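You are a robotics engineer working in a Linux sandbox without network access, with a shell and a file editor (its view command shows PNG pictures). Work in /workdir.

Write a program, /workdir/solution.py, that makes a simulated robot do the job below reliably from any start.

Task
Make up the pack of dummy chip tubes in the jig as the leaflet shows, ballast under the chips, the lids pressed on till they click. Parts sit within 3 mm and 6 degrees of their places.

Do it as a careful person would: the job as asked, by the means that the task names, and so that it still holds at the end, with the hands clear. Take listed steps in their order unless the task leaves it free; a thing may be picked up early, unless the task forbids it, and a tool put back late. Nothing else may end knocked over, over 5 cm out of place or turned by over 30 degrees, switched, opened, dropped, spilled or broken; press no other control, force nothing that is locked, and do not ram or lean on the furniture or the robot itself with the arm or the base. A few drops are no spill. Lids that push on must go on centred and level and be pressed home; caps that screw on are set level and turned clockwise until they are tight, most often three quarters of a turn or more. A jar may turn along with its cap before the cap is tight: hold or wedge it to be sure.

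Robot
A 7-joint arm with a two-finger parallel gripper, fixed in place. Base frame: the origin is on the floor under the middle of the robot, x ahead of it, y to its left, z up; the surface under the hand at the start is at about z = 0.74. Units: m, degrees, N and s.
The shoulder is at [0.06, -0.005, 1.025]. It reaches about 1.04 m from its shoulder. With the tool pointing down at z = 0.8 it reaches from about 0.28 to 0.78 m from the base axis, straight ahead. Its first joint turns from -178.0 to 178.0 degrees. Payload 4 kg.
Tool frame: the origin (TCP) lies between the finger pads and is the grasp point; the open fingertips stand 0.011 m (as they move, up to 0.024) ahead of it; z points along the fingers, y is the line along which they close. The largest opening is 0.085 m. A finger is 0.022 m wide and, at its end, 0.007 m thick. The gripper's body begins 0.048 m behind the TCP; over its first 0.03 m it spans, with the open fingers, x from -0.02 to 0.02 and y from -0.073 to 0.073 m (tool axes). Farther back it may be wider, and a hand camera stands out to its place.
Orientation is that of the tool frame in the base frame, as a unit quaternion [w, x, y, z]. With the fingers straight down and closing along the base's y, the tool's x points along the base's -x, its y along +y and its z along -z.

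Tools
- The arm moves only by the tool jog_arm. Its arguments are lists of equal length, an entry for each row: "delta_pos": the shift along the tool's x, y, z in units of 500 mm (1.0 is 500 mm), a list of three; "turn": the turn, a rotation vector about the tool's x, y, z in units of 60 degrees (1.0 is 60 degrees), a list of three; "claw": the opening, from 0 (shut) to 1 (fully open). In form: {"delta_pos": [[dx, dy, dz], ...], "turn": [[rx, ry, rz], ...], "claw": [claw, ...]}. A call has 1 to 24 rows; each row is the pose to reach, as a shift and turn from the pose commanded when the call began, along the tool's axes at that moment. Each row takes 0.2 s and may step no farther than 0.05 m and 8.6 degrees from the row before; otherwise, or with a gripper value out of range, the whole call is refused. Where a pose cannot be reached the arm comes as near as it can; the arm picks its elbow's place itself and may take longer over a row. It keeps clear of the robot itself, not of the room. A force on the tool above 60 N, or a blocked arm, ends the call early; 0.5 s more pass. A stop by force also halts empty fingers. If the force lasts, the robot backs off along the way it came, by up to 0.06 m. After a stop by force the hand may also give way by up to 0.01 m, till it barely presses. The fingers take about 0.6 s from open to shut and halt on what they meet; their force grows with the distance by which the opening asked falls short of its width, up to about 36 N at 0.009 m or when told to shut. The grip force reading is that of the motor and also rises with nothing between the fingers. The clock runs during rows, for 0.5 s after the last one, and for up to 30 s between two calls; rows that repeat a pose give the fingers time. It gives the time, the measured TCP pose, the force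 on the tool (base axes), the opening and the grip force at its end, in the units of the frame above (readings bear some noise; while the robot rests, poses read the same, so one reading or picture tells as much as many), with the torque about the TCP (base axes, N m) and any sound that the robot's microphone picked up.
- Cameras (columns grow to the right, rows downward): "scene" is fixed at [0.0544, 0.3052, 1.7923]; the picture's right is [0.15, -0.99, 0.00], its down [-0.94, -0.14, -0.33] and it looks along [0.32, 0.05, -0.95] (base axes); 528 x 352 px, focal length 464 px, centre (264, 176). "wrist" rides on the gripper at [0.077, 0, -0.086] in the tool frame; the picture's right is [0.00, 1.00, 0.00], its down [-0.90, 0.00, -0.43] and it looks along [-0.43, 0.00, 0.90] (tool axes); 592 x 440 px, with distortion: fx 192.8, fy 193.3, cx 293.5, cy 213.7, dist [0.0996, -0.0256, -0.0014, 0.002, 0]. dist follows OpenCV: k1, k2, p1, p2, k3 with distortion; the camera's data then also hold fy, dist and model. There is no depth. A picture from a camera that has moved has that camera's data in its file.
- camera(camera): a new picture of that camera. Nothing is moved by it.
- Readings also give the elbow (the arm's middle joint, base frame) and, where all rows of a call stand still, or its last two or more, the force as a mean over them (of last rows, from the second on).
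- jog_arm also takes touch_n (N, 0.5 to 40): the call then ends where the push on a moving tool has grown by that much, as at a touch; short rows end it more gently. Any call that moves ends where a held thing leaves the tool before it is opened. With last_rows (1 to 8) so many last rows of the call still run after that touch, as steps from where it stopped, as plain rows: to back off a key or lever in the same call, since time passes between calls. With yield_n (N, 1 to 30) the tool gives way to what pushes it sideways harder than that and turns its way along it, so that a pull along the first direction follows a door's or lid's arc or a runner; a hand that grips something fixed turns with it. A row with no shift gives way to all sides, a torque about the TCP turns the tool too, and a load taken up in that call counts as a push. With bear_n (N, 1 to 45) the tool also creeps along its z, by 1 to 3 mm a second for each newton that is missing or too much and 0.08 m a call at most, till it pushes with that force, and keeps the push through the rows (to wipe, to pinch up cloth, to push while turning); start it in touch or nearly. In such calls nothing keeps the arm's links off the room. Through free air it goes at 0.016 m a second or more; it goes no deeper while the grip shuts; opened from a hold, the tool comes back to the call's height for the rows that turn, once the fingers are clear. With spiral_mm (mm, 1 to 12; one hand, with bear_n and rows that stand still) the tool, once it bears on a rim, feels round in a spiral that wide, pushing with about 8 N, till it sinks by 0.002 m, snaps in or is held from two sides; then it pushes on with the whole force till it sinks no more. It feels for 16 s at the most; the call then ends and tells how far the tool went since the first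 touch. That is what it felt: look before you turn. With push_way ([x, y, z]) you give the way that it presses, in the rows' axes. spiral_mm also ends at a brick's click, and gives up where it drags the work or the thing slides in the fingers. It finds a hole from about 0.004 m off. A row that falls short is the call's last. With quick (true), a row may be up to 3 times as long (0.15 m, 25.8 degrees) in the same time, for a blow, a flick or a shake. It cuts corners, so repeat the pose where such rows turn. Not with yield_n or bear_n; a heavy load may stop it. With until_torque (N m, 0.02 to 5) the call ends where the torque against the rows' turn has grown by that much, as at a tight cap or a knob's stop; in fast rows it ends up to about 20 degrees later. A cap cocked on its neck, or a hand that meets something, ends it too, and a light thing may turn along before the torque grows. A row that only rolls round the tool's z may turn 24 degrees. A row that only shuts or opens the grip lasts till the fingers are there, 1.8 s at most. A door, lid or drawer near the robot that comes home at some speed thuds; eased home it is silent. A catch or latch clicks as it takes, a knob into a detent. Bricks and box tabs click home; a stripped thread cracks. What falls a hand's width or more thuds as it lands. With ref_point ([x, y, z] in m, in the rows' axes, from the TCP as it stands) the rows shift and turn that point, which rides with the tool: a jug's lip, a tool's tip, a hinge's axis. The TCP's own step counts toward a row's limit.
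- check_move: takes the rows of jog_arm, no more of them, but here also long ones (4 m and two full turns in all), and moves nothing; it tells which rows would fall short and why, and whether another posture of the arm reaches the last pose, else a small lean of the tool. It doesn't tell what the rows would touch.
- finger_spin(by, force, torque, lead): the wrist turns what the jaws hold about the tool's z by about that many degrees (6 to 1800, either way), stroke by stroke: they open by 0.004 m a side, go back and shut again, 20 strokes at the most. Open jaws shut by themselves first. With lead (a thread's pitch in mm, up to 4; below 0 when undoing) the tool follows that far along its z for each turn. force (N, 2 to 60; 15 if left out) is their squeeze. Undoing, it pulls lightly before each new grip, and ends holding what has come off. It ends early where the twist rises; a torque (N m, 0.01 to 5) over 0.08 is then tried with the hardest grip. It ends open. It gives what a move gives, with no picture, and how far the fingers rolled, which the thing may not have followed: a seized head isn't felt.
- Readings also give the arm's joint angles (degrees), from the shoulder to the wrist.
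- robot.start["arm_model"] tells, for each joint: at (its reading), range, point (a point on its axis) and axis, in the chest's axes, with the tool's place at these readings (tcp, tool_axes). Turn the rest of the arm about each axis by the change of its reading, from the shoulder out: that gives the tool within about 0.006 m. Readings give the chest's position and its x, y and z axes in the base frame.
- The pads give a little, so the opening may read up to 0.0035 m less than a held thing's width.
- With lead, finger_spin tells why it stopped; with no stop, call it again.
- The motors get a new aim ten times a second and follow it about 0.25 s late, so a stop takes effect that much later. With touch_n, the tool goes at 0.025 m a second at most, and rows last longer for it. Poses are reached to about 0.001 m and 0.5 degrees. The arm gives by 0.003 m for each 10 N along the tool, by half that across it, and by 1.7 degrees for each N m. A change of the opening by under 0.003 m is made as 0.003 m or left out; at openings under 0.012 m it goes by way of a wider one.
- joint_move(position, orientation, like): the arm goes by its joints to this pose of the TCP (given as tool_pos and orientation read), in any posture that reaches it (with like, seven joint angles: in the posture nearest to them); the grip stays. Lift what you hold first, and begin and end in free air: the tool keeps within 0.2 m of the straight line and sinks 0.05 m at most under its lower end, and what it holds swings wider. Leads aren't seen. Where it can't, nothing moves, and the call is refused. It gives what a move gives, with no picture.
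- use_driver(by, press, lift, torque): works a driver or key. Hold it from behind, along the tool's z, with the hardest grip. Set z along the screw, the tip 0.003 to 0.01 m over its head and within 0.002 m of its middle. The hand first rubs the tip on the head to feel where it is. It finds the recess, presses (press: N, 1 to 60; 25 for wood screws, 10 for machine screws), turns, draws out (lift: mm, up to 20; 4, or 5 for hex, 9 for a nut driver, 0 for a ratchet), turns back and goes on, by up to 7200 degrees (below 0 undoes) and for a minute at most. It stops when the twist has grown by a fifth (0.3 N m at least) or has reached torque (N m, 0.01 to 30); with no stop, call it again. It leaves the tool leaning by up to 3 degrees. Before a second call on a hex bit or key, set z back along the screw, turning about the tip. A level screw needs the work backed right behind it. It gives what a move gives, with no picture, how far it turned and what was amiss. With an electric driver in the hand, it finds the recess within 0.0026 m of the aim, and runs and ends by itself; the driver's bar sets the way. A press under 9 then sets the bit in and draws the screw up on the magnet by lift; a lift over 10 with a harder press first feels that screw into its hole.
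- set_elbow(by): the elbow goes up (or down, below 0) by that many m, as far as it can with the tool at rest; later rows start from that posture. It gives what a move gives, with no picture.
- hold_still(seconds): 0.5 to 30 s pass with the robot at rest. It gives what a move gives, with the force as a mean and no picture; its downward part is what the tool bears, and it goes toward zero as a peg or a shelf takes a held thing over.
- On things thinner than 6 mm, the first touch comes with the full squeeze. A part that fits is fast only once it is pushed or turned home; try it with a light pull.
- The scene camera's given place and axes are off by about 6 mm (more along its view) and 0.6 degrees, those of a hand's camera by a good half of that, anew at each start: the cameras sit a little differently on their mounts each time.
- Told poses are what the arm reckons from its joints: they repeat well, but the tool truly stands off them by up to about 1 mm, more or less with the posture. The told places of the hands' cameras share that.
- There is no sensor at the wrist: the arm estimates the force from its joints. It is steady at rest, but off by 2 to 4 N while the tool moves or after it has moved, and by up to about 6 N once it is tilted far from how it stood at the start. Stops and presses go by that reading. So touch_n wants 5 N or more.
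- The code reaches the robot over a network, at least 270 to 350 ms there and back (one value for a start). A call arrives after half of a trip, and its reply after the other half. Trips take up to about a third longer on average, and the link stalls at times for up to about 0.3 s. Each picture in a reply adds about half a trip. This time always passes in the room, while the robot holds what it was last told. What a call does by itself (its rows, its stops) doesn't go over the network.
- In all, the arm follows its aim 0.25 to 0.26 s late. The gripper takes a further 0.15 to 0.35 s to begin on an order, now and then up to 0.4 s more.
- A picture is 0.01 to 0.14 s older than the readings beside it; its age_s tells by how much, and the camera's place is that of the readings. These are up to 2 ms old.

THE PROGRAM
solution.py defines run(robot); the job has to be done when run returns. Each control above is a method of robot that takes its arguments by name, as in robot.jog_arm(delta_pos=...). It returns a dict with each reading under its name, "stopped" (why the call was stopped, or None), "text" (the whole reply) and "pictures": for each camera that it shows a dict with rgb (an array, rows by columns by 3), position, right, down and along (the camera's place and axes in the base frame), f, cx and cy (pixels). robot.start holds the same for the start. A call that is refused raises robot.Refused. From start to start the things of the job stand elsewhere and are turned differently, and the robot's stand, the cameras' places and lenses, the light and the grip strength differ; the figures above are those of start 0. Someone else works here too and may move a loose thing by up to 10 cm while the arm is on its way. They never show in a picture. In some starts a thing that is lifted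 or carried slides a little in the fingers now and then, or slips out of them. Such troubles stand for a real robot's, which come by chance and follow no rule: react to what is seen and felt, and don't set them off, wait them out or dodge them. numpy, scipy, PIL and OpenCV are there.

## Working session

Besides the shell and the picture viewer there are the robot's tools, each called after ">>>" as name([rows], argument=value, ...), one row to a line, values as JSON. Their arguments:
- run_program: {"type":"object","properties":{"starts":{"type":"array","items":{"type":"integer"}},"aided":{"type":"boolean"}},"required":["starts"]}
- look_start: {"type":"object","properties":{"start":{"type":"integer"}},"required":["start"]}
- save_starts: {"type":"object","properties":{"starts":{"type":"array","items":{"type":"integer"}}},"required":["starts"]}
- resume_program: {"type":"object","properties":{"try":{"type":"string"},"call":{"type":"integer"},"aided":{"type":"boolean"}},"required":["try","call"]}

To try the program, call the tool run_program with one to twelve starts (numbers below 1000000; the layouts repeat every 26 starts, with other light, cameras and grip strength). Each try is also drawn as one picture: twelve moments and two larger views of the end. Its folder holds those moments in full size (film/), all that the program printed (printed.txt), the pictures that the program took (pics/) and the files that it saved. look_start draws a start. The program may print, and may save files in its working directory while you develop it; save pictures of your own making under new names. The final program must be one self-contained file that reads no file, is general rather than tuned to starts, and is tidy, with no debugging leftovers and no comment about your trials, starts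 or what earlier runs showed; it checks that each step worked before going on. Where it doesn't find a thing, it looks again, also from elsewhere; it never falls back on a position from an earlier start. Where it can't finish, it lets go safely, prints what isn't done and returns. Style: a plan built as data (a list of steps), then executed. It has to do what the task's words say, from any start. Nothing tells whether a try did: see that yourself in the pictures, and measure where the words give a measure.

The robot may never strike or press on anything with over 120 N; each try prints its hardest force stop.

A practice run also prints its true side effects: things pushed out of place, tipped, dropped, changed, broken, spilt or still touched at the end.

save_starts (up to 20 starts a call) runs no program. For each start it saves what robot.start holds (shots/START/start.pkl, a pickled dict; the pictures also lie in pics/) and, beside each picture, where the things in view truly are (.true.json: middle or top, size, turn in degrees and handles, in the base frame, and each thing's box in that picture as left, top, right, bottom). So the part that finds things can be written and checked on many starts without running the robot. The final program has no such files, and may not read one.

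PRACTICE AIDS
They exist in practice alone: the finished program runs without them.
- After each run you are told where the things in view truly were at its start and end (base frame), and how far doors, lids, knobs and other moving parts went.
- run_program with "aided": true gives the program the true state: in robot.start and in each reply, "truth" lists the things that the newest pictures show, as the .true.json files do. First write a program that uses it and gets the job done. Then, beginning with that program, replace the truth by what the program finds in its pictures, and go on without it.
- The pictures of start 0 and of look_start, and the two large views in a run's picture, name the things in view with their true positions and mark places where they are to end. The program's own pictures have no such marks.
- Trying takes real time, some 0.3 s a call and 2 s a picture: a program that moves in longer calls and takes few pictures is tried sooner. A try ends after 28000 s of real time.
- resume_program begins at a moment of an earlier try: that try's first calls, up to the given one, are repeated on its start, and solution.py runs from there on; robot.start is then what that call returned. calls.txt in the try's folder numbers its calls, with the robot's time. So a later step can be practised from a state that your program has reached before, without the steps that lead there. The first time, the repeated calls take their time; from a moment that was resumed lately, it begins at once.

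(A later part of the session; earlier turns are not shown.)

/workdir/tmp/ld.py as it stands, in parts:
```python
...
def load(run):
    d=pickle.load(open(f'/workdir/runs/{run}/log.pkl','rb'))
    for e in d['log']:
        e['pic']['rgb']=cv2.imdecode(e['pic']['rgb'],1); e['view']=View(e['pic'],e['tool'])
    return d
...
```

```bash
cd /workdir && cat src/g_bench.py src/h_job.py src/z_dev.py; cat tmp/exp_head.py; cat tmp/ev.sh; cat tmp/ld.py
```

```text
# ---------------------------------------------------------------- the bench

def box_distance(site, half, top, points):
    flat = np.abs(site.local(points[..., :2])) - half
    return np.maximum(flat.max(-1), points[..., 2] - top)


def part_distance(part, points):
    """Roughly how far points lie outside a part, or the space under it."""
    kind, site = part.kind, Site(part.xy, part.yaw)
    if kind is CARRIER:
        ribs = [box_distance(Site(site.out([u, 0]), part.yaw), RIB_HALF, part.foot[2] + kind.height, points)
                for u in (PITCH / 2, -PITCH / 2)]
        return np.min(ribs + [box_distance(site, CARRIER_HALF, part.foot[2] + PLATE, points)], 0)
    return np.maximum(np.linalg.norm(points[..., :2] - part.xy, axis=-1) - kind.radius,
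                      points[..., 2] - part.foot[2] - kind.height)


def hand_at(pose, gap):
    return pose.pos + hand_cloud(round(gap, 3)) @ pose.axes.T


@lru_cache
def hand_cloud(gap):
    return np.concatenate(hand_pieces(gap))


def grip_pose(part, yaw, lean, rib=0):
    """The pose in which the pads meet a part's top end."""
    kind, (cos, sin) = part.kind, heading(lean)
    above_tip = max(kind.height - kind.grip_depth + 0.008, 0.004 + 0.008 * cos + 0.011 * sin)
    contact = part.foot + part.axes @ (rib * PITCH / 2, 0, above_tip)
    pose = Pose(contact, yaw, lean)
    return pose.shifted((0.008 - tip_ahead(2 * kind.radius)) * pose.axes[:, 2])


@dataclass(frozen=True)
class Grasp:
    part: Part
    yaw: float
    lean: float
    gap: float
    rib: int

    @property
    def pose(self):
        return grip_pose(self.part, self.yaw, self.lean, self.rib)


class Bench:
    """What is known of the table: the jig, the leaflet, the parts and the free room."""

    def __init__(self, jig, sheet):
        self.jig, self.sheet = jig, sheet
        self.loose, self.fitted = [], []
        self.mesh = grid(jig.xy, WORK_AREA, CELL, jig.yaw)
        self.clutter = np.ones(self.mesh.shape[:2], np.float32)

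    def learn(self, views, wanted):
        """Find the loose parts anew; wanted tells how many there are of each kind."""
        bare = bare_table(views, self.mesh).astype(np.uint8)
        top = cv2.morphologyEx(cv2.morphologyEx(bare, cv2.MORPH_OPEN, np.ones((9, 9))),
                               cv2.MORPH_CLOSE, np.ones((81, 81)))
        self.loose = []
        fixed = self.distance(at_height(self.mesh, TABLE))
        standing_room = cv2.erode(top, np.ones((13, 13))) * (fixed > 0.012)
        found = []
        for kind in wanted:
            if kind is CARRIER:
                score, xy, yaw = spot_carrier(views, self.mesh, self.jig.yaw)
                found += [(1.0, Part(kind, at_height(xy, TABLE), yaw))] * int(score > 0.45)
                continue
            for score, xy in peaks(round_scores(views, kind, self.mesh) * standing_room, self.mesh, 0.2)[:6]:
                part = Part(kind, at_height(xy, TABLE))
                near = [view for view in views if view.shows(part.foot + kind.height * UP)]
                near.sort(key=lambda view: np.linalg.norm(view.origin - part.foot))
                part, match = fit_upright(near[:4], part, (0.008, 0.008))
                found.append((score * match, part))
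        for merit, part in sorted(found, key=lambda item: -item[0]):
            missing = wanted[part.kind] > sum(other.kind is part.kind for other in self.loose)
            if missing and merit > 0.06 and self.distance(part.foot) > part.kind.radius - 0.008:
                self.loose.append(part)
        unknown = (bare == 0) & (self.distance(at_height(self.mesh, TABLE)) > 0.012)
        unknown = cv2.morphologyEx(unknown.astype(np.uint8), cv2.MORPH_OPEN, np.ones((5, 5)))
        self.clutter = cv2.distanceTransform(1 - unknown, cv2.DIST_L2, 5) * CELL

    def distance(self, points, but=None):
        """How far points lie from the jig, the leaflet and the parts."""
        u, v = np.moveaxis(self.sheet.local(points[..., :2]), -1, 0)
        rise = points[..., 2] - TABLE
        face = (rise * SHEET_LEAN + v * SHEET_HEIGHT) / np.hypot(SHEET_LEAN, SHEET_HEIGHT)
        sheet = np.max([np.abs(u) - SHEET_HALF, face, rise - SHEET_HEIGHT, -v - SHEET_DEPTH], 0)
        parts = [part_distance(part, points) for part in self.loose + self.fitted if part is not but]
        return np.min([sheet, box_distance(self.jig, JIG_HALF, JIG_TOP, points)] + parts, 0)

    def clutter_distance(self, points):
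        """How far points lie from strange low things and from the table's edge."""
        cells = (self.jig.local(points[:, :2]) + WORK_AREA)[:, ::-1] / CELL
        return np.maximum(pick(self.clutter, cells[None])[0], points[:, 2] - TABLE - 0.035)

    def rate(self, grasp):
        """How good a grasp is; None if the hand does not fit or reach."""
        pose = grasp.pose
        raised = pose.shifted((CARRY_LEVEL - TABLE) * UP)
        if min(pose.spare_reach(), raised.spare_reach()) < 0 or abs(pose.twist) > 125:
            return None
        points = hand_at(pose, grasp.gap)
        room = self.distance(points, but=grasp.part).min()
        if min(room, part_distance(grasp.part, points).min(), points[:, 2].min() - TABLE) < 0.002:
            return None
        slack = grasp.gap / 2 - grasp.part.kind.radius
        return (1000 * min(room, 0.007) + 200 * min(room, 0.02) + 400 * slack
                + 300 * min(self.clutter_distance(points).min(), 0.012)
                - 4 * (grasp.lean > 0) - grasp.lean / 10 - abs(pose.twist - 30) / 100)

    def best_grasp(self, parts):
        """The best way to take one of these parts, or None."""
        rated = []
        for part in parts:
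            if part.kind is CARRIER:
                turns = [(part.yaw + turn, rib) for turn in (90, -90) for rib in (1, -1)]
            else:
                turns = [(bearing(part.xy) + twist, 0) for twist in range(-120, 121, 10)]
            for (yaw, rib), lean, slack in product(turns, LEANS, (0.009, 0.005)):
                if lean == 0 or abs(wrap(yaw - bearing(part.xy))) < 65:
                    grasp = Grasp(part, yaw, lean, 2 * (part.kind.radius + slack), rib)
                    rated.append((self.rate(grasp), grasp))
        rated = [item for item in rated if item[0] is not None]
        return max(rated, key=lambda item: item[0])[1] if rated else None

    def free_place(self, grasp):
        """The grasp moved to a roomy place, from which its part can be taken from straight above."""
        spots = at_height(self.mesh[::10, ::10].reshape(-1, 2), TABLE)
        size = CARRIER_HALF[0] if grasp.part.kind is CARRIER else grasp.part.kind.radius
        room = np.minimum(self.distance(spots), self.clutter_distance(spots)) - size
        merit = np.minimum(room, 0.04) - 0.04 * np.linalg.norm(spots - grasp.part.foot, axis=1)
        for index in np.argsort(-merit):
            spot = spots[index]
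            upright = Pose(spot + (CARRY_LEVEL - TABLE + 0.1) * UP, 0)
            if room[index] > 0.012 and upright.spare_reach() > 0.005:
                turn = bearing(spot) - bearing(grasp.part.xy)
                moved = replace(grasp, part=Part(grasp.part.kind, spot, grasp.part.yaw + turn),
                                yaw=grasp.yaw + turn)
                if self.rate(moved) is not None:
                    return moved
        raise Trouble("there is no free place on the table")

# ---------------------------------------------------------------- the work

@dataclass(frozen=True)
class Hold:
    """A part in the fingers: its foot in the tool frame, and the lean that sets it upright."""
    grasp: Grasp
    foot: np.ndarray
    lean: float

    @property
    def kind(self):
        return self.grasp.part.kind

    def pose_for(self, foot, yaw):
        pose = Pose(foot, yaw, self.lean)
        return pose.shifted(-pose.axes @ self.foot)


class Job:
    def __init__(self, robot):
        self.robot, self.arm = robot, Arm(robot)
        self.mount, self.bench, self.hold = np.zeros(6), None, None

    # -------- looking

    def look(self):
        picture = self.robot.camera(camera="wrist")["pictures"]["wrist"]
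        view = View(picture, self.arm.pos, self.arm.read["opening"], self.mount)
        return view.balance(self.bench.jig) if self.bench else view

    def viewpoint(self, xy, z, yaw, lean=0):
        """A pose with the camera as nearly over xy as the arm's reach and the leaflet allow."""
        for back, rise, more in product(np.arange(0, 0.4, 0.02), (0, 0.04, 0.08), (0, 10, 20)):
            pose = Pose(at_height(xy - back * heading(bearing(xy)), z + rise), yaw, lean + more)
            pose = pose.shifted(-at_height((pose.axes @ CAMERA_AT)[:2], 0))
            if pose.spare_reach() > 0 and self.is_free([pose]):
                return pose
        raise Trouble("there is no place to look from")

    def find_jig(self):
        """Find the jig and the leaflet, and calibrate the hand's camera on the jig's screws."""
        pictures = self.robot.start["pictures"]
        spotted = [spot_jig(View(pictures["scene"])), spot_jig(View(pictures["wrist"], self.arm.pos))]
        self.arm.move(self.arm.aim.with_z(HIGH))
        for turn in (30, 60, 0, -30, 90, -60):
            self.arm.move(Pose(at_height(0.55 * heading(turn), HIGH), turn, 20), rest=3)
            spotted.append(spot_jig(self.look()))
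            score, jig = max(spotted, key=lambda item: item[0])
            if score < 0.65:
                continue
            views = []
            self.arm.move(Pose(at_height(jig.out([0, 0.1]), HIGH), jig.yaw))
            for turn, u, v, z in CALIBRATION_VIEWS:
                self.arm.move(self.viewpoint(jig.out([u, v]), z, jig.yaw + turn), rest=3)
                views.append(self.look())
            result = calibrate(views, jig)
            if result:
                self.mount, jig = result
                self.bench = Bench(jig, spot_sheet([view.balance(jig) for view in views], jig))
                return views
            spotted = []
            self.arm.move(self.arm.aim.with_z(HIGH))
        raise Trouble("the jig was not found")

    def survey(self, steps, views=(), shift=0.0):
        """Look the table over for the parts that these steps need."""
        views = list(views)
        for u, v, lean in SURVEY_VIEWS:
            xy = self.bench.jig.out([u + shift, v + shift / 2])
            self.travel(self.viewpoint(xy, 0.96, bearing(xy), lean))
            views.append(self.look())
        self.bench.learn(views, Counter(step.kind for step in steps))

    # -------- moving

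    def is_free(self, poses):
        if not self.bench:
            return True
        points = np.concatenate([hand_at(pose, self.arm.gap) for pose in poses])
        return self.bench.distance(points).min() > 0.005

    def level(self):
        """The least height of the TCP at which the hand and its load pass over all parts."""
        if not self.hold:
            return CARRY_LEVEL + tip_ahead(0)
        return self.hold.pose_for(CARRY_LEVEL * UP, 0).pos[2]

    def go(self, poses):
        if not self.arm.follow(poses):
            raise Mishap(f"the arm was stopped: {self.arm.read['stopped']}")

    def travel(self, goal):
        """Go up, across and down to a pose, round the leaflet if it is in the way."""
        start, level = self.arm.aim, self.level()
        up, over = [pose.with_z(max(pose.pos[2], level)) for pose in (start, goal)]
        for back, rise in product(np.arange(0, 0.3, 0.04), (0, 0.06)):
            stops = [up] + [pose.shifted(at_height(-back * heading(bearing(pose.pos)), rise))
                            for pose in (up, over) if back or rise] + [over]
            across = sum((line(a, b) for a, b in zip(stops, stops[1:])), [])
            if self.is_free(across):
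                return self.go(line(start, up, 0.025) + across + line(over, goal) + [goal] * 3)
        raise Trouble("there is no free way for the hand")

    def lower(self, drop, step=0.005, touch=8):
        """Go straight down; True if something stopped the tool on the way."""
        return not self.arm.move(self.arm.aim.shifted(-drop * UP), step, touch_n=touch)

    def held_foot(self):
        return self.arm.pos + self.arm.axes @ self.hold.foot

    # -------- taking and setting down

    def grab(self, grasp):
        """Look at the part from close by and shut the fingers on it."""
        arm, bench, kind = self.arm, self.bench, grasp.part.kind
        arm.gap = grasp.gap
        self.travel(grasp.pose.with_z(self.level()))
        view = self.look()
        part, match = fit_upright([view], grasp.part, (0.008, 0.008, 5)[:3 if kind is CARRIER else 2])
        self.note("see", kind.name, match, part.foot - grasp.part.foot)
        if match < 0.2:
            raise Mishap(f"the {kind.name} is not where it was")
        bench.loose[bench.loose.index(grasp.part)] = part
        grasp = replace(grasp, part=part, yaw=grasp.yaw + part.yaw - grasp.part.yaw)
        pose = grasp.pose
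        above = pose.with_z(arm.aim.pos[2])
        self.go(line(arm.aim, above) + [above])
        if self.lower(above.pos[2] - pose.pos[2]):
            raise Mishap(f"the hand met something on its way to the {kind.name}")
        self.go([pose] * 2)
        arm.set_gap(2 * kind.radius - kind.squeeze)
        if not 0.001 < arm.read["opening"] - arm.gap < kind.squeeze + 0.002:
            raise Mishap(f"the fingers missed the {kind.name}")
        bench.loose.remove(part)
        foot = (part.foot - arm.pos) @ arm.axes
        foot[1] = ((part.foot - pose.pos) @ pose.axes)[1]
        self.hold = Hold(grasp, foot, grasp.lean)
        self.note("held", foot, arm.read["opening"], arm.read["gripper_force"])
        self.look()

    def let_go(self):
        self.arm.set_gap(self.hold.grasp.gap)
        self.hold = None

    def set_down(self):
        """Stand the held part on a free place."""
        place = self.bench.free_place(self.hold.grasp)
        self.travel(self.hold.pose_for(place.part.foot + 0.03 * UP, place.yaw))
        self.look()
        self.lower(0.034, 0.003)
        self.let_go()
        self.bench.loose.append(place.part)

    def fetch(self, kind):
        """Take a part from straight above; one that is hard to reach is first set down nearer."""
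        for _ in range(5):
            grasp = self.bench.best_grasp([part for part in self.bench.loose if part.kind is kind])
            if not grasp:
                raise Mishap(f"no {kind.name} was found that the hand can take")
            self.note("grasp", kind.name, grasp.part.xy, grasp.pose.twist, grasp.lean, grasp.gap, self.bench.rate(grasp))
            self.grab(grasp)
            if grasp.lean == 0:
                return
            self.set_down()
        raise Mishap(f"the {kind.name} could not be taken from above")

    def check_hold(self, view):
        hold = self.hold
        turn = Pose(0, hold.grasp.yaw, hold.lean).axes.T @ hold.grasp.part.axes

        def place(points, pose):
            tilt = Rotation.from_euler("y", pose[2], degrees=True).as_matrix()
            local = (hold.foot + points @ turn.T) @ tilt.T + (pose[0], 0, pose[1])
            return view.tool_pos + local @ view.tool_axes.T

        eye = ((view.origin - view.tool_pos) @ view.tool_axes - hold.foot) @ turn
        pose, match = fit_edges([view], lambda _: edges(hold.kind, eye), place, (0.008, 0.008, 8))
        self.note("hold", pose * (1000, 1000, 1), match)

    # -------- fitting

    def tube_tops(self, view, sockets):
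        """The middles of the tubes' mouths."""
        places = []
        for socket in sockets:
            tube = Part(TUBE, at_height(self.bench.jig.out([socket * PITCH, 0]), SOCKET_FLOOR))
            seen, match = fit_upright([view], tube, (0.004, 0.004))
            self.note("tube", (seen.xy - tube.xy) * 1000, match)
            places.append(seen.xy)
        return np.array(places)

    def insert(self, step):
        """Bring the held part into its seat and let go of it."""
        arm, jig, kind = self.arm, self.bench.jig, step.kind
        xy, yaw = jig.out([step.socket * PITCH, 0]), jig.yaw - 90 * (kind is CARRIER)
        for _ in range(4):
            self.travel(self.viewpoint(xy, self.level(), yaw))
            view = self.look()
            self.check_hold(view)
            aim, turn = xy, 0
            if kind is CARRIER:
                tops = self.tube_tops(view, (1, 0, -1))
                aim, turn = tops.mean(0), wrap(bearing(tops[0] - tops[2]) - jig.yaw)
            elif kind is not TUBE:
                aim = self.tube_tops(view, [step.socket])[0]
            goal = self.hold.pose_for(at_height(aim, step.rim + 0.012), yaw + turn)
            self.travel(goal)
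            for height in (0.007, 0.003):
                miss = at_height(aim, step.rim + height) - self.held_foot()
                self.note("miss", miss * 1000)
                self.go([arm.aim.shifted(miss)] * 4)
            self.note("miss", (at_height(aim, step.rim + height) - self.held_foot()) * 1000)
            tips = arm.pos[2] - tip_ahead(arm.read["opening"])
            drop = self.held_foot()[2] - step.seat + 0.004
            if step.falls:
                drop = min(drop, tips - TUBE_TOP - 0.002)
            touched = self.lower(0.012, 0.0015)
            self.note("entry", touched, (self.held_foot() - at_height(aim, step.rim)) * 1000, arm.read["wrist_force"])
            touched = touched or self.lower(drop - 0.012, 0.004)
            self.note("down", touched, (self.held_foot() - at_height(aim, step.seat)) * 1000, arm.read["wrist_force"])
            if self.held_foot()[2] < step.rim - 0.005:
                self.let_go()
                return Part(kind, at_height(aim, step.seat), jig.yaw)
        raise Mishap(f"the {kind.name} does not go into its place")

    def press(self, lid):
        """Press a lid home with the fingertips."""
        arm = self.arm
        top = lid.foot + (LID.height + tip_ahead(0.02)) * UP
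        self.go(line(arm.aim, arm.aim.with_z(top[2] + 0.01)))
        arm.set_gap(0.02)
        self.go([replace(arm.aim, pos=top + 0.004 * UP)] * 3)
        arm.heard = ""
        self.lower(0.025, 0.001, 30)
        self.note("press", arm.heard, arm.pos - top, arm.read["wrist_force"])

    def do(self, step):
        self.fetch(step.kind)
        part = self.insert(step)
        if step.kind is LID:
            self.press(part)
        self.arm.gap = max(self.arm.gap, 0.05) if step.kind is LID else self.arm.gap
        self.travel(self.arm.aim.with_z(self.level() + 0.02))
        self.look()
        self.bench.fitted.append(part)

    def note(self, *words):
        pass


def run(robot):
    job, steps = Job(robot), list(PLAN)
    job.survey(steps, job.find_jig())
    mishaps = 0
    while steps and mishaps < 4:
        try:
            job.do(steps[0])
            steps.pop(0)
        except Mishap as mishap:
            print(mishap)
            mishaps += 1
            if job.hold and job.arm.read["opening"] > job.arm.gap + 0.001:
                job.set_down()
            job.hold = None
            job.arm.set_gap(job.arm.gap + 0.01)
            job.survey(steps)
    job.travel(job.arm.aim.with_z(1.0))


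import pickle, sys, traceback
np.set_printoptions(suppress=True, precision=4, linewidth=170)
LOG=[]; NOTES=open('notes.txt','w'); JOBS=[]
def _note(self,*w):
    print('t%.0f'%self.arm.read['time_s'],*[round(x,4) if isinstance(x,float) else x for x in w],file=NOTES,flush=True)
Job.note=_note
def _look(self):
    if not JOBS: JOBS.append(self)
    r=self.robot.camera(camera='wrist'); p=r['pictures']['wrist']; h=self.hold
    f=sys._getframe(1); g=f.f_locals.get('grasp'); st=f.f_locals.get('step')
    LOG.append(dict(tag=f.f_code.co_name,t=self.arm.read['time_s'],pic={**p,'rgb':cv2.imencode('.png',p['rgb'])[1]},tool=self.arm.pos,truth=r.get('truth'),gap=self.arm.read['opening'],
        hold=h and (h.kind.name,h.foot,h.lean,h.grasp.yaw,h.grasp.part.yaw),grasp=g and (g.part.kind.name,g.part.foot,g.part.yaw,g.yaw,g.lean),step=st and (st.kind.name,st.socket)))
    self.note('pic',len(LOG)-1,LOG[-1]['tag'])
    view=View(p,self.arm.pos,self.arm.read['opening'],self.mount)
    return view.balance(self.bench.jig) if self.bench else view
Job.look=_look
_follow=Arm.follow
def follow(self,poses,**o):
    ok=_follow(self,poses,**o)
    if not ok and 'as much as was asked' not in self.read['stopped'] or self.read.get('heard'):
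        print('t%.0f'%self.read['time_s'],'STOP/HEARD',self.read['stopped'],self.read.get('heard'),self.pos,self.read['opening'],file=NOTES,flush=True)
    return ok
Arm.follow=follow
_run=run
def run(robot):
    try: _run(robot)
    except Exception: traceback.print_exc(file=sys.stdout)
    j=JOBS[0]
    pickle.dump(dict(log=LOG,mount=j.mount,jig=j.bench and (j.bench.jig.xy,j.bench.jig.yaw),sheet=j.bench and (j.bench.sheet.xy,j.bench.sheet.yaw)),open('log.pkl','wb'))

np.set_printoptions(suppress=True, precision=4, linewidth=170)
import json
def unwind(robot,arm):
    arm.move(arm.aim.with_z(1.1)); p=Pose(at_height(0.45*heading(25),1.1),25)
    q=np.roll(Rotation.from_matrix(p.axes).as_quat(),1)
    arm.read=robot.joint_move(position=p.pos.tolist(),orientation=q.tolist(),like=[25,15,0,85,0,80,0]); arm._take_pose_as_aim()
def goto_grip(arm,kind,xy,gap):
    p=grip_pose(Part(kind,at_height(xy,TABLE)),bearing(xy)+30,0); arm.gap=gap
    arm.move(arm.aim.with_z(0.9)); arm.move(p.with_z(0.9),rest=2); arm.move(p,0.01,rest=3)
# summary of events per run dir
for d in "$@"; do echo "== $d: $(tr '\n' ';' < $d/printed.txt | cut -c1-400)"; grep -a STOP $d/notes.txt | grep -av 'as much as was asked' | cut -c1-220; done
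import sys,glob,json,pickle,time; sys.path.insert(0,'/workdir')
import numpy as np, cv2
src=''.join(open(f).read() for f in sorted(glob.glob('/workdir/src/[a-y]_*.py')))
open('/workdir/tmp/core.py','w').write(src)
sys.path.insert(0,'/workdir/tmp')
from core import *
def load(run):
    d=pickle.load(open(f'/workdir/runs/{run}/log.pkl','rb'))
    for e in d['log']:
        e['pic']['rgb']=cv2.imdecode(e['pic']['rgb'],1); e['view']=View(e['pic'],e['tool'])
    return d
SURV=[f'009_start{s}' for s in (0,1,3,5,7,12,14,15,17,18,21,25)]
def truth(run):
    s=int(run.split('start')[1])%26
    return json.load(open(f'/workdir/shots/{s}/pics/000_scene.true.json'))['things']
np.set_printoptions(suppress=True,precision=3,linewidth=170)
def prep(run):
    d=load(run); m,xy,yaw=pickle.load(open('/workdir/tmp/cal.pkl','rb'))[run]; jig=Site(xy,yaw)
    V=[e['view'] for e in d['log']]
    for v in V:
        v.remount(m); v.balance(jig)
    T={}
    for t in truth(run)+[t for e in d['log'] for t in e['truth'] or []]:
        T[(t['name'],round(t['centre'][0],2),round(t['centre'][1],2))]=t
    U=[]
    for t in T.values():
        if not any(u['name']==t['name'] and np.hypot(*(np.array(u['centre'])-t['centre'])[:2])<0.03 for u in U): U.append(t)
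    return V,jig,U
```

```bash
cd /workdir && ls runs | tail -30; ls runs/011_start9 runs/011_start9/pics | head -40; cat runs/011_start1/notes.txt | head -150; cat runs/011_start1/printed.txt
```

```text
008_start15
008_start3
009_start0
009_start1
009_start12
009_start14
009_start15
009_start17
009_start18
009_start21
009_start25
009_start3
009_start5
009_start7
010_start0
010_start3
011_start1
011_start2
011_start4
011_start6
011_start8
011_start9
012_start9
013_start9
014_start9
015_start9
016_start9
017_start4
017_start6
017_start9
runs/011_start9:
calls.txt
film
film.png
log.pkl
notes.txt
pics
printed.txt
solution.py

runs/011_start9/pics:
000_scene.json
000_scene.png
000_wrist.json
000_wrist.png
005_wrist.json
005_wrist.png
009_wrist.json
009_wrist.png
012_wrist.json
012_wrist.png
014_wrist.json
014_wrist.png
017_wrist.json
017_wrist.png
019_wrist.json
019_wrist.png
022_wrist.json
022_wrist.png
024_wrist.json
024_wrist.png
027_wrist.json
027_wrist.png
029_wrist.json
029_wrist.png
032_wrist.json
032_wrist.png
034_wrist.json
034_wrist.png
037_wrist.json
t10 pic 0 find_jig
t16 pic 1 find_jig
t19 pic 2 find_jig
t22 pic 3 find_jig
t25 pic 4 find_jig
t30 pic 5 find_jig
t36 pic 6 survey
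t39 pic 7 survey
t43 pic 8 survey
t46 pic 9 survey
t49 pic 10 survey
t53 pic 11 survey
t57 pic 12 survey
t60 pic 13 survey
t64 pic 14 survey
t67 pic 15 survey
t67 grasp tube [0.4862 0.3644] 30.0 0 0.063 18.2
t82 pic 16 grab
t82 see tube 0.3611 [ 0.0016 -0.002   0.    ]
t91 held [-0.0003  0.      0.0872] 0.0443 12.1
t91 pic 17 grab
t95 pic 18 insert
t95 hold [-0.2  5.  -1. ] 0.3836
t99 miss [ 0.8034 -0.0678 -5.7987]
t100 miss [-0.0966 -0.7678 -3.5987]
t102 miss [-0.1966  0.8322 -0.4987]
t105 entry True [ 0.5966 -0.6322 -3.8013] [0.7, -0.5, 2.3]
t105 down True [ 0.5966 -0.6322  5.1987] [0.7, -0.5, 2.3]
t108 pic 19 insert
t108 hold [ 0.   4.8 -1. ] 0.3927
t112 miss [ 0.4034 -0.1678 -4.8987]
t113 miss [ 0.3034 -0.3678 -3.7987]
t115 miss [-0.3966 -0.0678  0.4013]
t118 entry True [ 0.5966 -0.3322 -0.5013] [0.9, -0.1, 2.2]
t118 down True [ 0.5966 -0.3322  8.4987] [0.9, -0.1, 2.2]
t121 pic 20 insert
t121 hold [ 0.35  8.   -1.25] 0.4429
t124 miss [ 0.7034 -0.3678 -5.2987]
t126 miss [ 0.0034  0.2322 -3.9987]
t127 miss [-0.2966 -0.0678  0.7013]
t130 entry True [ 0.3966  0.0678 -0.2013] [-0.8, -1.3, 2.0]
t130 down True [0.3966 0.0678 8.7987] [-0.8, -1.3, 2.0]
t133 pic 21 insert
t133 hold [ 0.6  7.8 -1.4] 0.4263
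t136 miss [ 1.0034 -0.6678 -4.5987]
t138 miss [-0.2966 -0.1678 -4.0987]
t140 miss [0.2034 0.4322 0.1013]
t142 entry True [ 0.2966 -0.3322 -0.5013] [0.2, -1.0, 3.2]
t142 down True [ 0.2966 -0.3322  8.4987] [0.2, -1.0, 3.2]
t146 pic 22 set_down
t157 pic 23 survey
t160 pic 24 survey
t164 pic 25 survey
t167 pic 26 survey
t170 pic 27 survey
t174 pic 28 survey
t177 pic 29 survey
t181 pic 30 survey
t184 pic 31 survey
t188 pic 32 survey
t188 grasp tube [0.6314 0.3304] 30.0 0 0.063 18.2
t200 pic 33 grab
t200 see tube 0.3591 [-0.0012 -0.0014  0.    ]
t209 held [-0.0006  0.      0.0874] 0.0443 11.9
t209 pic 34 grab
t213 pic 35 insert
t213 hold [ 1.35 -1.25 -0.45] 0.4368
t216 miss [ 0.8814 -0.277  -4.8006]
t218 miss [-0.3186 -0.277  -4.3006]
t220 miss [-0.3186 -0.377   0.0994]
t223 entry False [ 0.2186 -0.4702 -8.7968] [0.9, -1.1, 2.0]
t224 down False [ 0.8422 -0.1994 -0.0001] [-1.1, -2.7, 8.1]
t228 pic 36 do
t228 grasp tube [0.4246 0.4016] 30.0 0 0.063 18.2
t232 pic 37 grab
t232 see tube 0.3723 [ 0.001  -0.0018  0.    ]
t241 held [-0.0005  0.      0.087 ] 0.0443 11.8
t241 pic 38 grab
t243 STOP/HEARD stopped in row 5: the held thing left the tool; the commanded pose is now the measured one None [0.4249 0.4003 0.9241] 0.0407
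t247 pic 39 survey
t251 pic 40 survey
t254 pic 41 survey
t258 pic 42 survey
t261 pic 43 survey
t265 pic 44 survey
t268 pic 45 survey
t272 pic 46 survey
t275 pic 47 survey
t279 pic 48 survey
t279 grasp tube [0.4248 0.3998] 30.0 0 0.063 18.2
t291 pic 49 grab
t291 see tube 0.3468 [0.0006 0.0004 0.    ]
t299 held [-0.0007  0.      0.0868] 0.0443 10.0
t299 pic 50 grab
t305 pic 51 insert
t305 hold [ 0.6 -0.8 -0.4] 0.4332
t308 miss [-0.1859  0.3101 -4.805 ]
t310 miss [ 0.8141 -0.6899 -4.205 ]
t311 miss [-0.0859  0.1101 -0.405 ]
t314 entry False [ 0.3859 -0.5101 -8.795 ] [0.5, 0.5, 2.5]
t315 down False [ 0.6857 -0.2647  0.1026] [-1.3, -0.1, 9.2]
t320 pic 52 do
t320 grasp tube [0.6436 0.4923] 30.1711 20 0.063 12.1983
t324 pic 53 grab
t324 see tube 0.4358 [ 0.     -0.0008  0.    ]
t334 held [-0.0255 -0.      0.0828] 0.0446 12.1
t334 pic 54 grab
t338 pic 55 set_down
t344 grasp tube [0.5866 0.3997] 30.0 0 0.063 18.2
t347 pic 56 grab
t347 see tube 0.3786 [-0.0004  0.001   0.    ]
t356 held [-0.0007  0.      0.0877] 0.0446 11.9
t356 pic 57 grab
t362 pic 58 insert
t362 hold [ 0.2 -0.8 -0.4] 0.4016
t365 miss [ 0.2755 -0.5683 -5.9004]
t367 miss [-0.4245  0.1317 -4.0004]
t368 miss [-0.1245 -0.6683  0.9996]
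t371 entry False [ 0.2245 -0.2317 -8.9996] [0.1, -0.7, 4.2]
t372 down False [ 0.3245 -0.3317 -0.1996] [-1.0, -1.1, 9.1]
t377 pic 59 do
t377 grasp pink sleeve [0.5834 0.5845] 30.1555 20 0.069 12.1984
t382 pic 60 grab
t382 see pink sleeve 0.4485 [ 0.0002 -0.0014  0.    ]
t392 held [-0.0178  0.      0.0609] 0.05 5.2
t392 pic 61 grab
t397 pic 62 set_down
t402 grasp pink sleeve [0.5866 0.3997] 50.0 0 0.069 18.0
t406 pic 63 grab
t406 see pink sleeve 0.5026 [0.0008 0.0008 0.    ]
t416 held [-0.0004  0.      0.0642] 0.0504 6.3
t416 pic 64 grab
t420 pic 65 insert
t420 hold [ 2.6 -2.2 -4.1] 0.4966
t420 tube [0.4 0.8] 0.4915
t423 miss [-0.2842 -0.1554 -5.0023]
t425 miss [ 0.2065  0.1537 -3.8013]
t426 miss [ 0.2158  0.3446 -0.8023]
t429 entry False [-0.0067  0.3647 -8.1967] [0.0, -0.9, 1.8]
t434 down False [ 0.4842 -0.2446 -0.8977] [-2.4, -3.0, 6.6]
t440 pic 66 do
t440 grasp green sleeve [0.5106 0.4508] 30.0 0 0.069 18.2
t443 pic 67 grab
t443 see green sleeve 0.5026 [ 0.0002 -0.0009  0.    ]
t453 held [-0.0002  0.      0.0646] 0.0497 4.9
t453 pic 68 grab
t458 pic 69 insert
t458 hold [ 3.2 -3.3 -3.4] 0.5459
t458 tube [0.825 0.95 ] 0.463
t461 miss [ 0.3224 -0.1863 -5.1995]
the tube does not go into its place
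the arm was stopped: stopped in row 5: the held thing left the tool; the commanded pose is now the measured one
the fingers missed the ballast
```

View /workdir/start0/pics/000_scene.png

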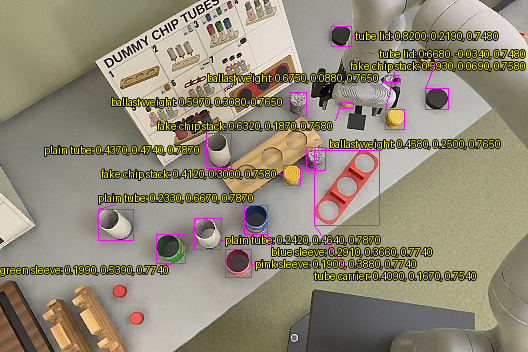

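View /workdir/start0/pics/000_wrist.png

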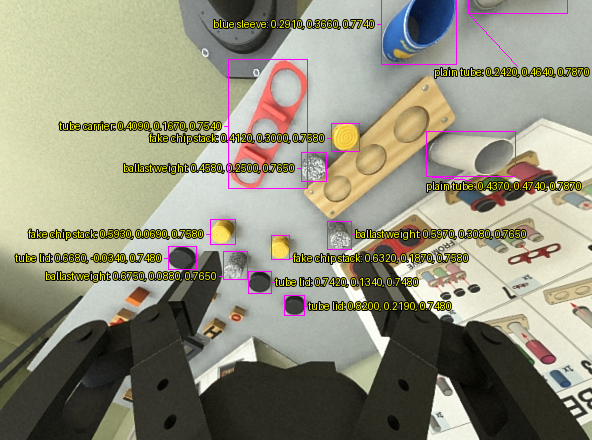

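```bash
cd /workdir && cat tmp/leaf.py; ls pics | head; ls runs | head -30; python3 -c "
import json
d=json.load(open('shots/0/pics/000_scene.true.json'))
print({k:v for k,v in d.items() if k!='things'})
for t in d['things']: print(t)
" | cut -c1-400; ls runs/011_start1/film
```

```text
import pickle, numpy as np, cv2
ims=[]
for s,box in ((0,(90,0,310,170)),(5,(190,0,430,140)),(24,(240,0,460,150)),(14,(250,0,470,120))):
    d=pickle.load(open(f'shots/{s}/start.pkl','rb'))
    im=d['pictures']['scene']['rgb'][:,:,::-1]
    c=np.zeros((170,240,3),np.uint8); x=im[box[1]:box[3],box[0]:box[2]]; c[:x.shape[0],:x.shape[1]]=x
    ims.append(cv2.resize(c,None,fx=3.3,fy=3.3,interpolation=cv2.INTER_CUBIC))
cv2.imwrite('tmp/a.png',np.vstack([np.hstack(ims[:2]),np.hstack(ims[2:])]))
002_start1
004_start0
005_start0
006_start0
007_start0
008_start15
008_start3
009_start0
009_start1
009_start12
009_start14
009_start15
009_start17
009_start18
009_start21
009_start25
009_start3
009_start5
009_start7
010_start0
010_start3
011_start1
011_start2
011_start4
011_start6
011_start8
011_start9
012_start9
013_start9
014_start9
{'time_s': 0.0}
{'name': 'plain tube', 'centre': [0.233, 0.667, 0.787], 'size': [0.051, 0.051, 0.095], 'yaw': 154.0, 'tilt': 0, 'foot_top_z': [0.74, 0.835], 'box': [98, 209, 133, 240]}
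{'name': 'pink sleeve', 'centre': [0.19, 0.388, 0.774], 'size': [0.051, 0.051, 0.068], 'yaw': 117.0, 'tilt': 0, 'foot_top_z': [0.74, 0.808], 'box': [225, 249, 251, 277]}
{'name': 'ballast weight', 'centre': [0.597, 0.308, 0.765], 'size': [0.039, 0.039, 0.05], 'yaw': 108.0, 'tilt': 0, 'foot_top_z': [0.74, 0.79], 'box': [289, 92, 306, 115]}
{'name': 'fake chip stack', 'centre': [0.412, 0.3, 0.758], 'size': [0.039, 0.039, 0.036], 'yaw': 131.0, 'tilt': 0, 'foot_top_z': [0.74, 0.776], 'box': [283, 165, 300, 185]}
{'name': 'plain tube', 'centre': [0.437, 0.474, 0.787], 'size': [0.051, 0.051, 0.095], 'yaw': 173.0, 'tilt': 0, 'foot_top_z': [0.74, 0.835], 'box': [206, 133, 231, 168]}
{'name': 'green sleeve', 'centre': [0.199, 0.539, 0.774], 'size': [0.051, 0.051, 0.068], 'yaw': -156.0, 'tilt': 0, 'foot_top_z': [0.74, 0.808], 'box': [156, 234, 185, 263]}
{'name': 'ballast weight', 'centre': [0.675, 0.088, 0.765], 'size': [0.039, 0.039, 0.05], 'yaw': 56.0, 'tilt': 0, 'foot_top_z': [0.74, 0.79], 'box': [385, 75, 398, 82]}
{'name': 'fake chip stack', 'centre': [0.632, 0.187, 0.758], 'size': [0.039, 0.039, 0.036], 'yaw': 93.0, 'tilt': 0, 'foot_top_z': [0.74, 0.776], 'box': [339, 102, 353, 108]}
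{'name': 'plain tube', 'centre': [0.242, 0.464, 0.787], 'size': [0.051, 0.051, 0.095], 'yaw': -124.0, 'tilt': 0, 'foot_top_z': [0.74, 0.835], 'box': [194, 218, 221, 249]}
{'name': 'blue sleeve', 'centre': [0.291, 0.366, 0.774], 'size': [0.051, 0.051, 0.068], 'yaw': -95.0, 'tilt': 0, 'foot_top_z': [0.74, 0.808], 'box': [244, 205, 267, 234]}
{'name': 'ballast weight', 'centre': [0.458, 0.25, 0.765], 'size': [0.039, 0.039, 0.05], 'yaw': 138.0, 'tilt': 0, 'foot_top_z': [0.74, 0.79], 'box': [306, 147, 325, 170]}
{'name': 'fake chip stack', 'centre': [0.593, 0.069, 0.758], 'size': [0.039, 0.039, 0.036], 'yaw': -115.0, 'tilt': 0, 'foot_top_z': [0.74, 0.776], 'box': [385, 109, 404, 129]}
{'name': 'tube carrier', 'centre': [0.409, 0.167, 0.754], 'size': [0.208, 0.058, 0.028], 'yaw': 150.0, 'tilt': 0, 'foot_top_z': [0.74, 0.768], 'box': [314, 150, 379, 225]}
{'name': 'tube lid', 'centre': [0.668, -0.034, 0.748], 'size': [0.052, 0.052, 0.016], 'yaw': -162.0, 'tilt': 0, 'foot_top_z': [0.74, 0.756], 'box': [425, 88, 448, 109]}
{'name': 'tube lid', 'centre': [0.82, 0.219, 0.748], 'size': [0.052, 0.052, 0.016], 'yaw': -61.0, 'tilt': 0, 'foot_top_z': [0.74, 0.756], 'box': [331, 26, 351, 46]}
{'name': 'tube lid', 'centre': [0.742, 0.134, 0.748], 'size': [0.052, 0.052, 0.016], 'yaw': -154.0, 'tilt': 0, 'foot_top_z': [0.74, 0.756]}
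00_0s.png
01_43s.png
02_82s.png
03_121s.png
04_177s.png
05_251s.png
06_314s.png
07_434s.png
08_601s.png
09_782s.png
10_871s.png
11_1001s.png
```

View /workdir/runs/011_start1/film.png

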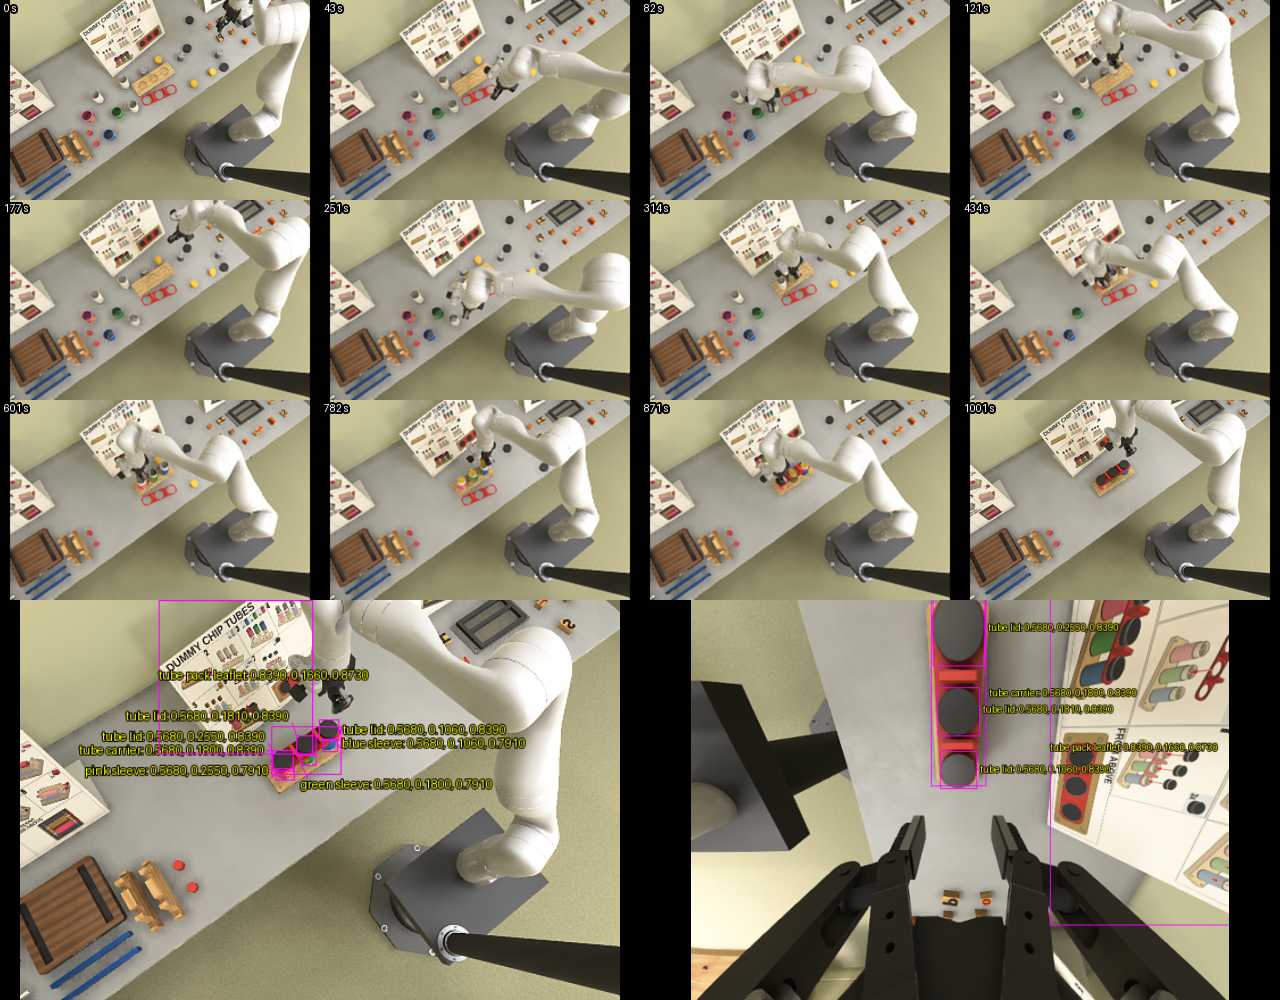

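```bash
cd /workdir && ls runs/004_start0/pics runs/005_start0/pics runs/006_start0/pics runs/007_start0/pics runs/002_start1/pics 2>/dev/null| head -80; cat tmp/g.py
```

```text
runs/002_start1/pics:
000_scene.json
000_scene.png
000_wrist.json
000_wrist.png

runs/004_start0/pics:
000_scene.json
000_scene.png
000_wrist.json
000_wrist.png
002_wrist.json
002_wrist.png
004_wrist.json
004_wrist.png
007_wrist.json
007_wrist.png
009_wrist.json
009_wrist.png
012_wrist.json
012_wrist.png
014_wrist.json
014_wrist.png
017_wrist.json
017_wrist.png
019_wrist.json
019_wrist.png
022_wrist.json
022_wrist.png
025_wrist.json
025_wrist.png
028_scene.json
028_scene.png

runs/005_start0/pics:
000_scene.json
000_scene.png
000_wrist.json
000_wrist.png
002_wrist.json
002_wrist.png
007_wrist.json
007_wrist.png
011_wrist.json
011_wrist.png
015_wrist.json
015_wrist.png
019_wrist.json
019_wrist.png
024_wrist.json
024_wrist.png
028_wrist.json
028_wrist.png
032_wrist.json
032_wrist.png
039_wrist.json
039_wrist.png
044_wrist.json
044_wrist.png
049_wrist.json
049_wrist.png
054_wrist.json
054_wrist.png
059_wrist.json
059_wrist.png
064_wrist.json
064_wrist.png
070_wrist.json
070_wrist.png
075_wrist.json
075_wrist.png
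080_wrist.json
080_wrist.png
085_wrist.json
085_wrist.png
090_wrist.json
090_wrist.png
093_wrist.json
093_wrist.png
097_wrist.json
import sys, cv2, numpy as np
out=sys.argv[1]; cols=int(sys.argv[2]); sc=float(sys.argv[3])
ims=[cv2.imread(f) for f in sys.argv[4:]]
for im,f in zip(ims,sys.argv[4:]): cv2.putText(im,f.split('/')[-1][:-4],(3,14),0,0.45,(0,0,255),1)
h=max(i.shape[0] for i in ims); w=max(i.shape[1] for i in ims)
ims=[cv2.copyMakeBorder(i,0,h-i.shape[0],0,w-i.shape[1],0) for i in ims]
while len(ims)%cols: ims.append(ims[0]*0)
im=np.vstack([np.hstack(ims[i:i+cols]) for i in range(0,len(ims),cols)])
cv2.imwrite(out,cv2.resize(im,None,fx=sc,fy=sc,interpolation=cv2.INTER_CUBIC if sc>1 else cv2.INTER_AREA))
```

```bash
cd /workdir && python3 tmp/g.py tmp/a.png 4 0.55 runs/004_start0/pics/0*_wrist.png
```

```text
(no output)
```

View /workdir/tmp/a.png

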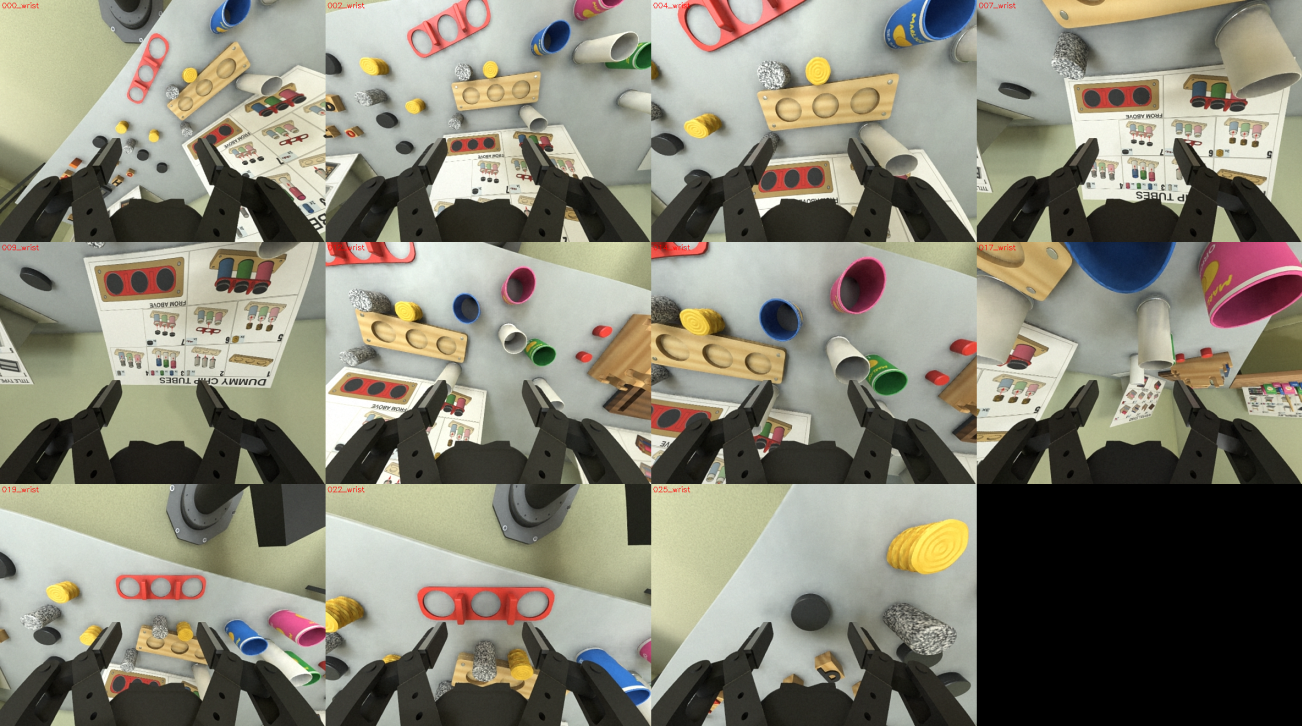

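```bash
cd /workdir && python3 -c "
import cv2,numpy as np
a=cv2.imread('runs/004_start0/pics/009_wrist.png')[0:280,140:590]
a=cv2.rotate(a,cv2.ROTATE_180)
cv2.imwrite('tmp/a.png',cv2.resize(a,None,fx=3.2,fy=3.2,interpolation=cv2.INTER_CUBIC))
"
```

```text
(no output)
```

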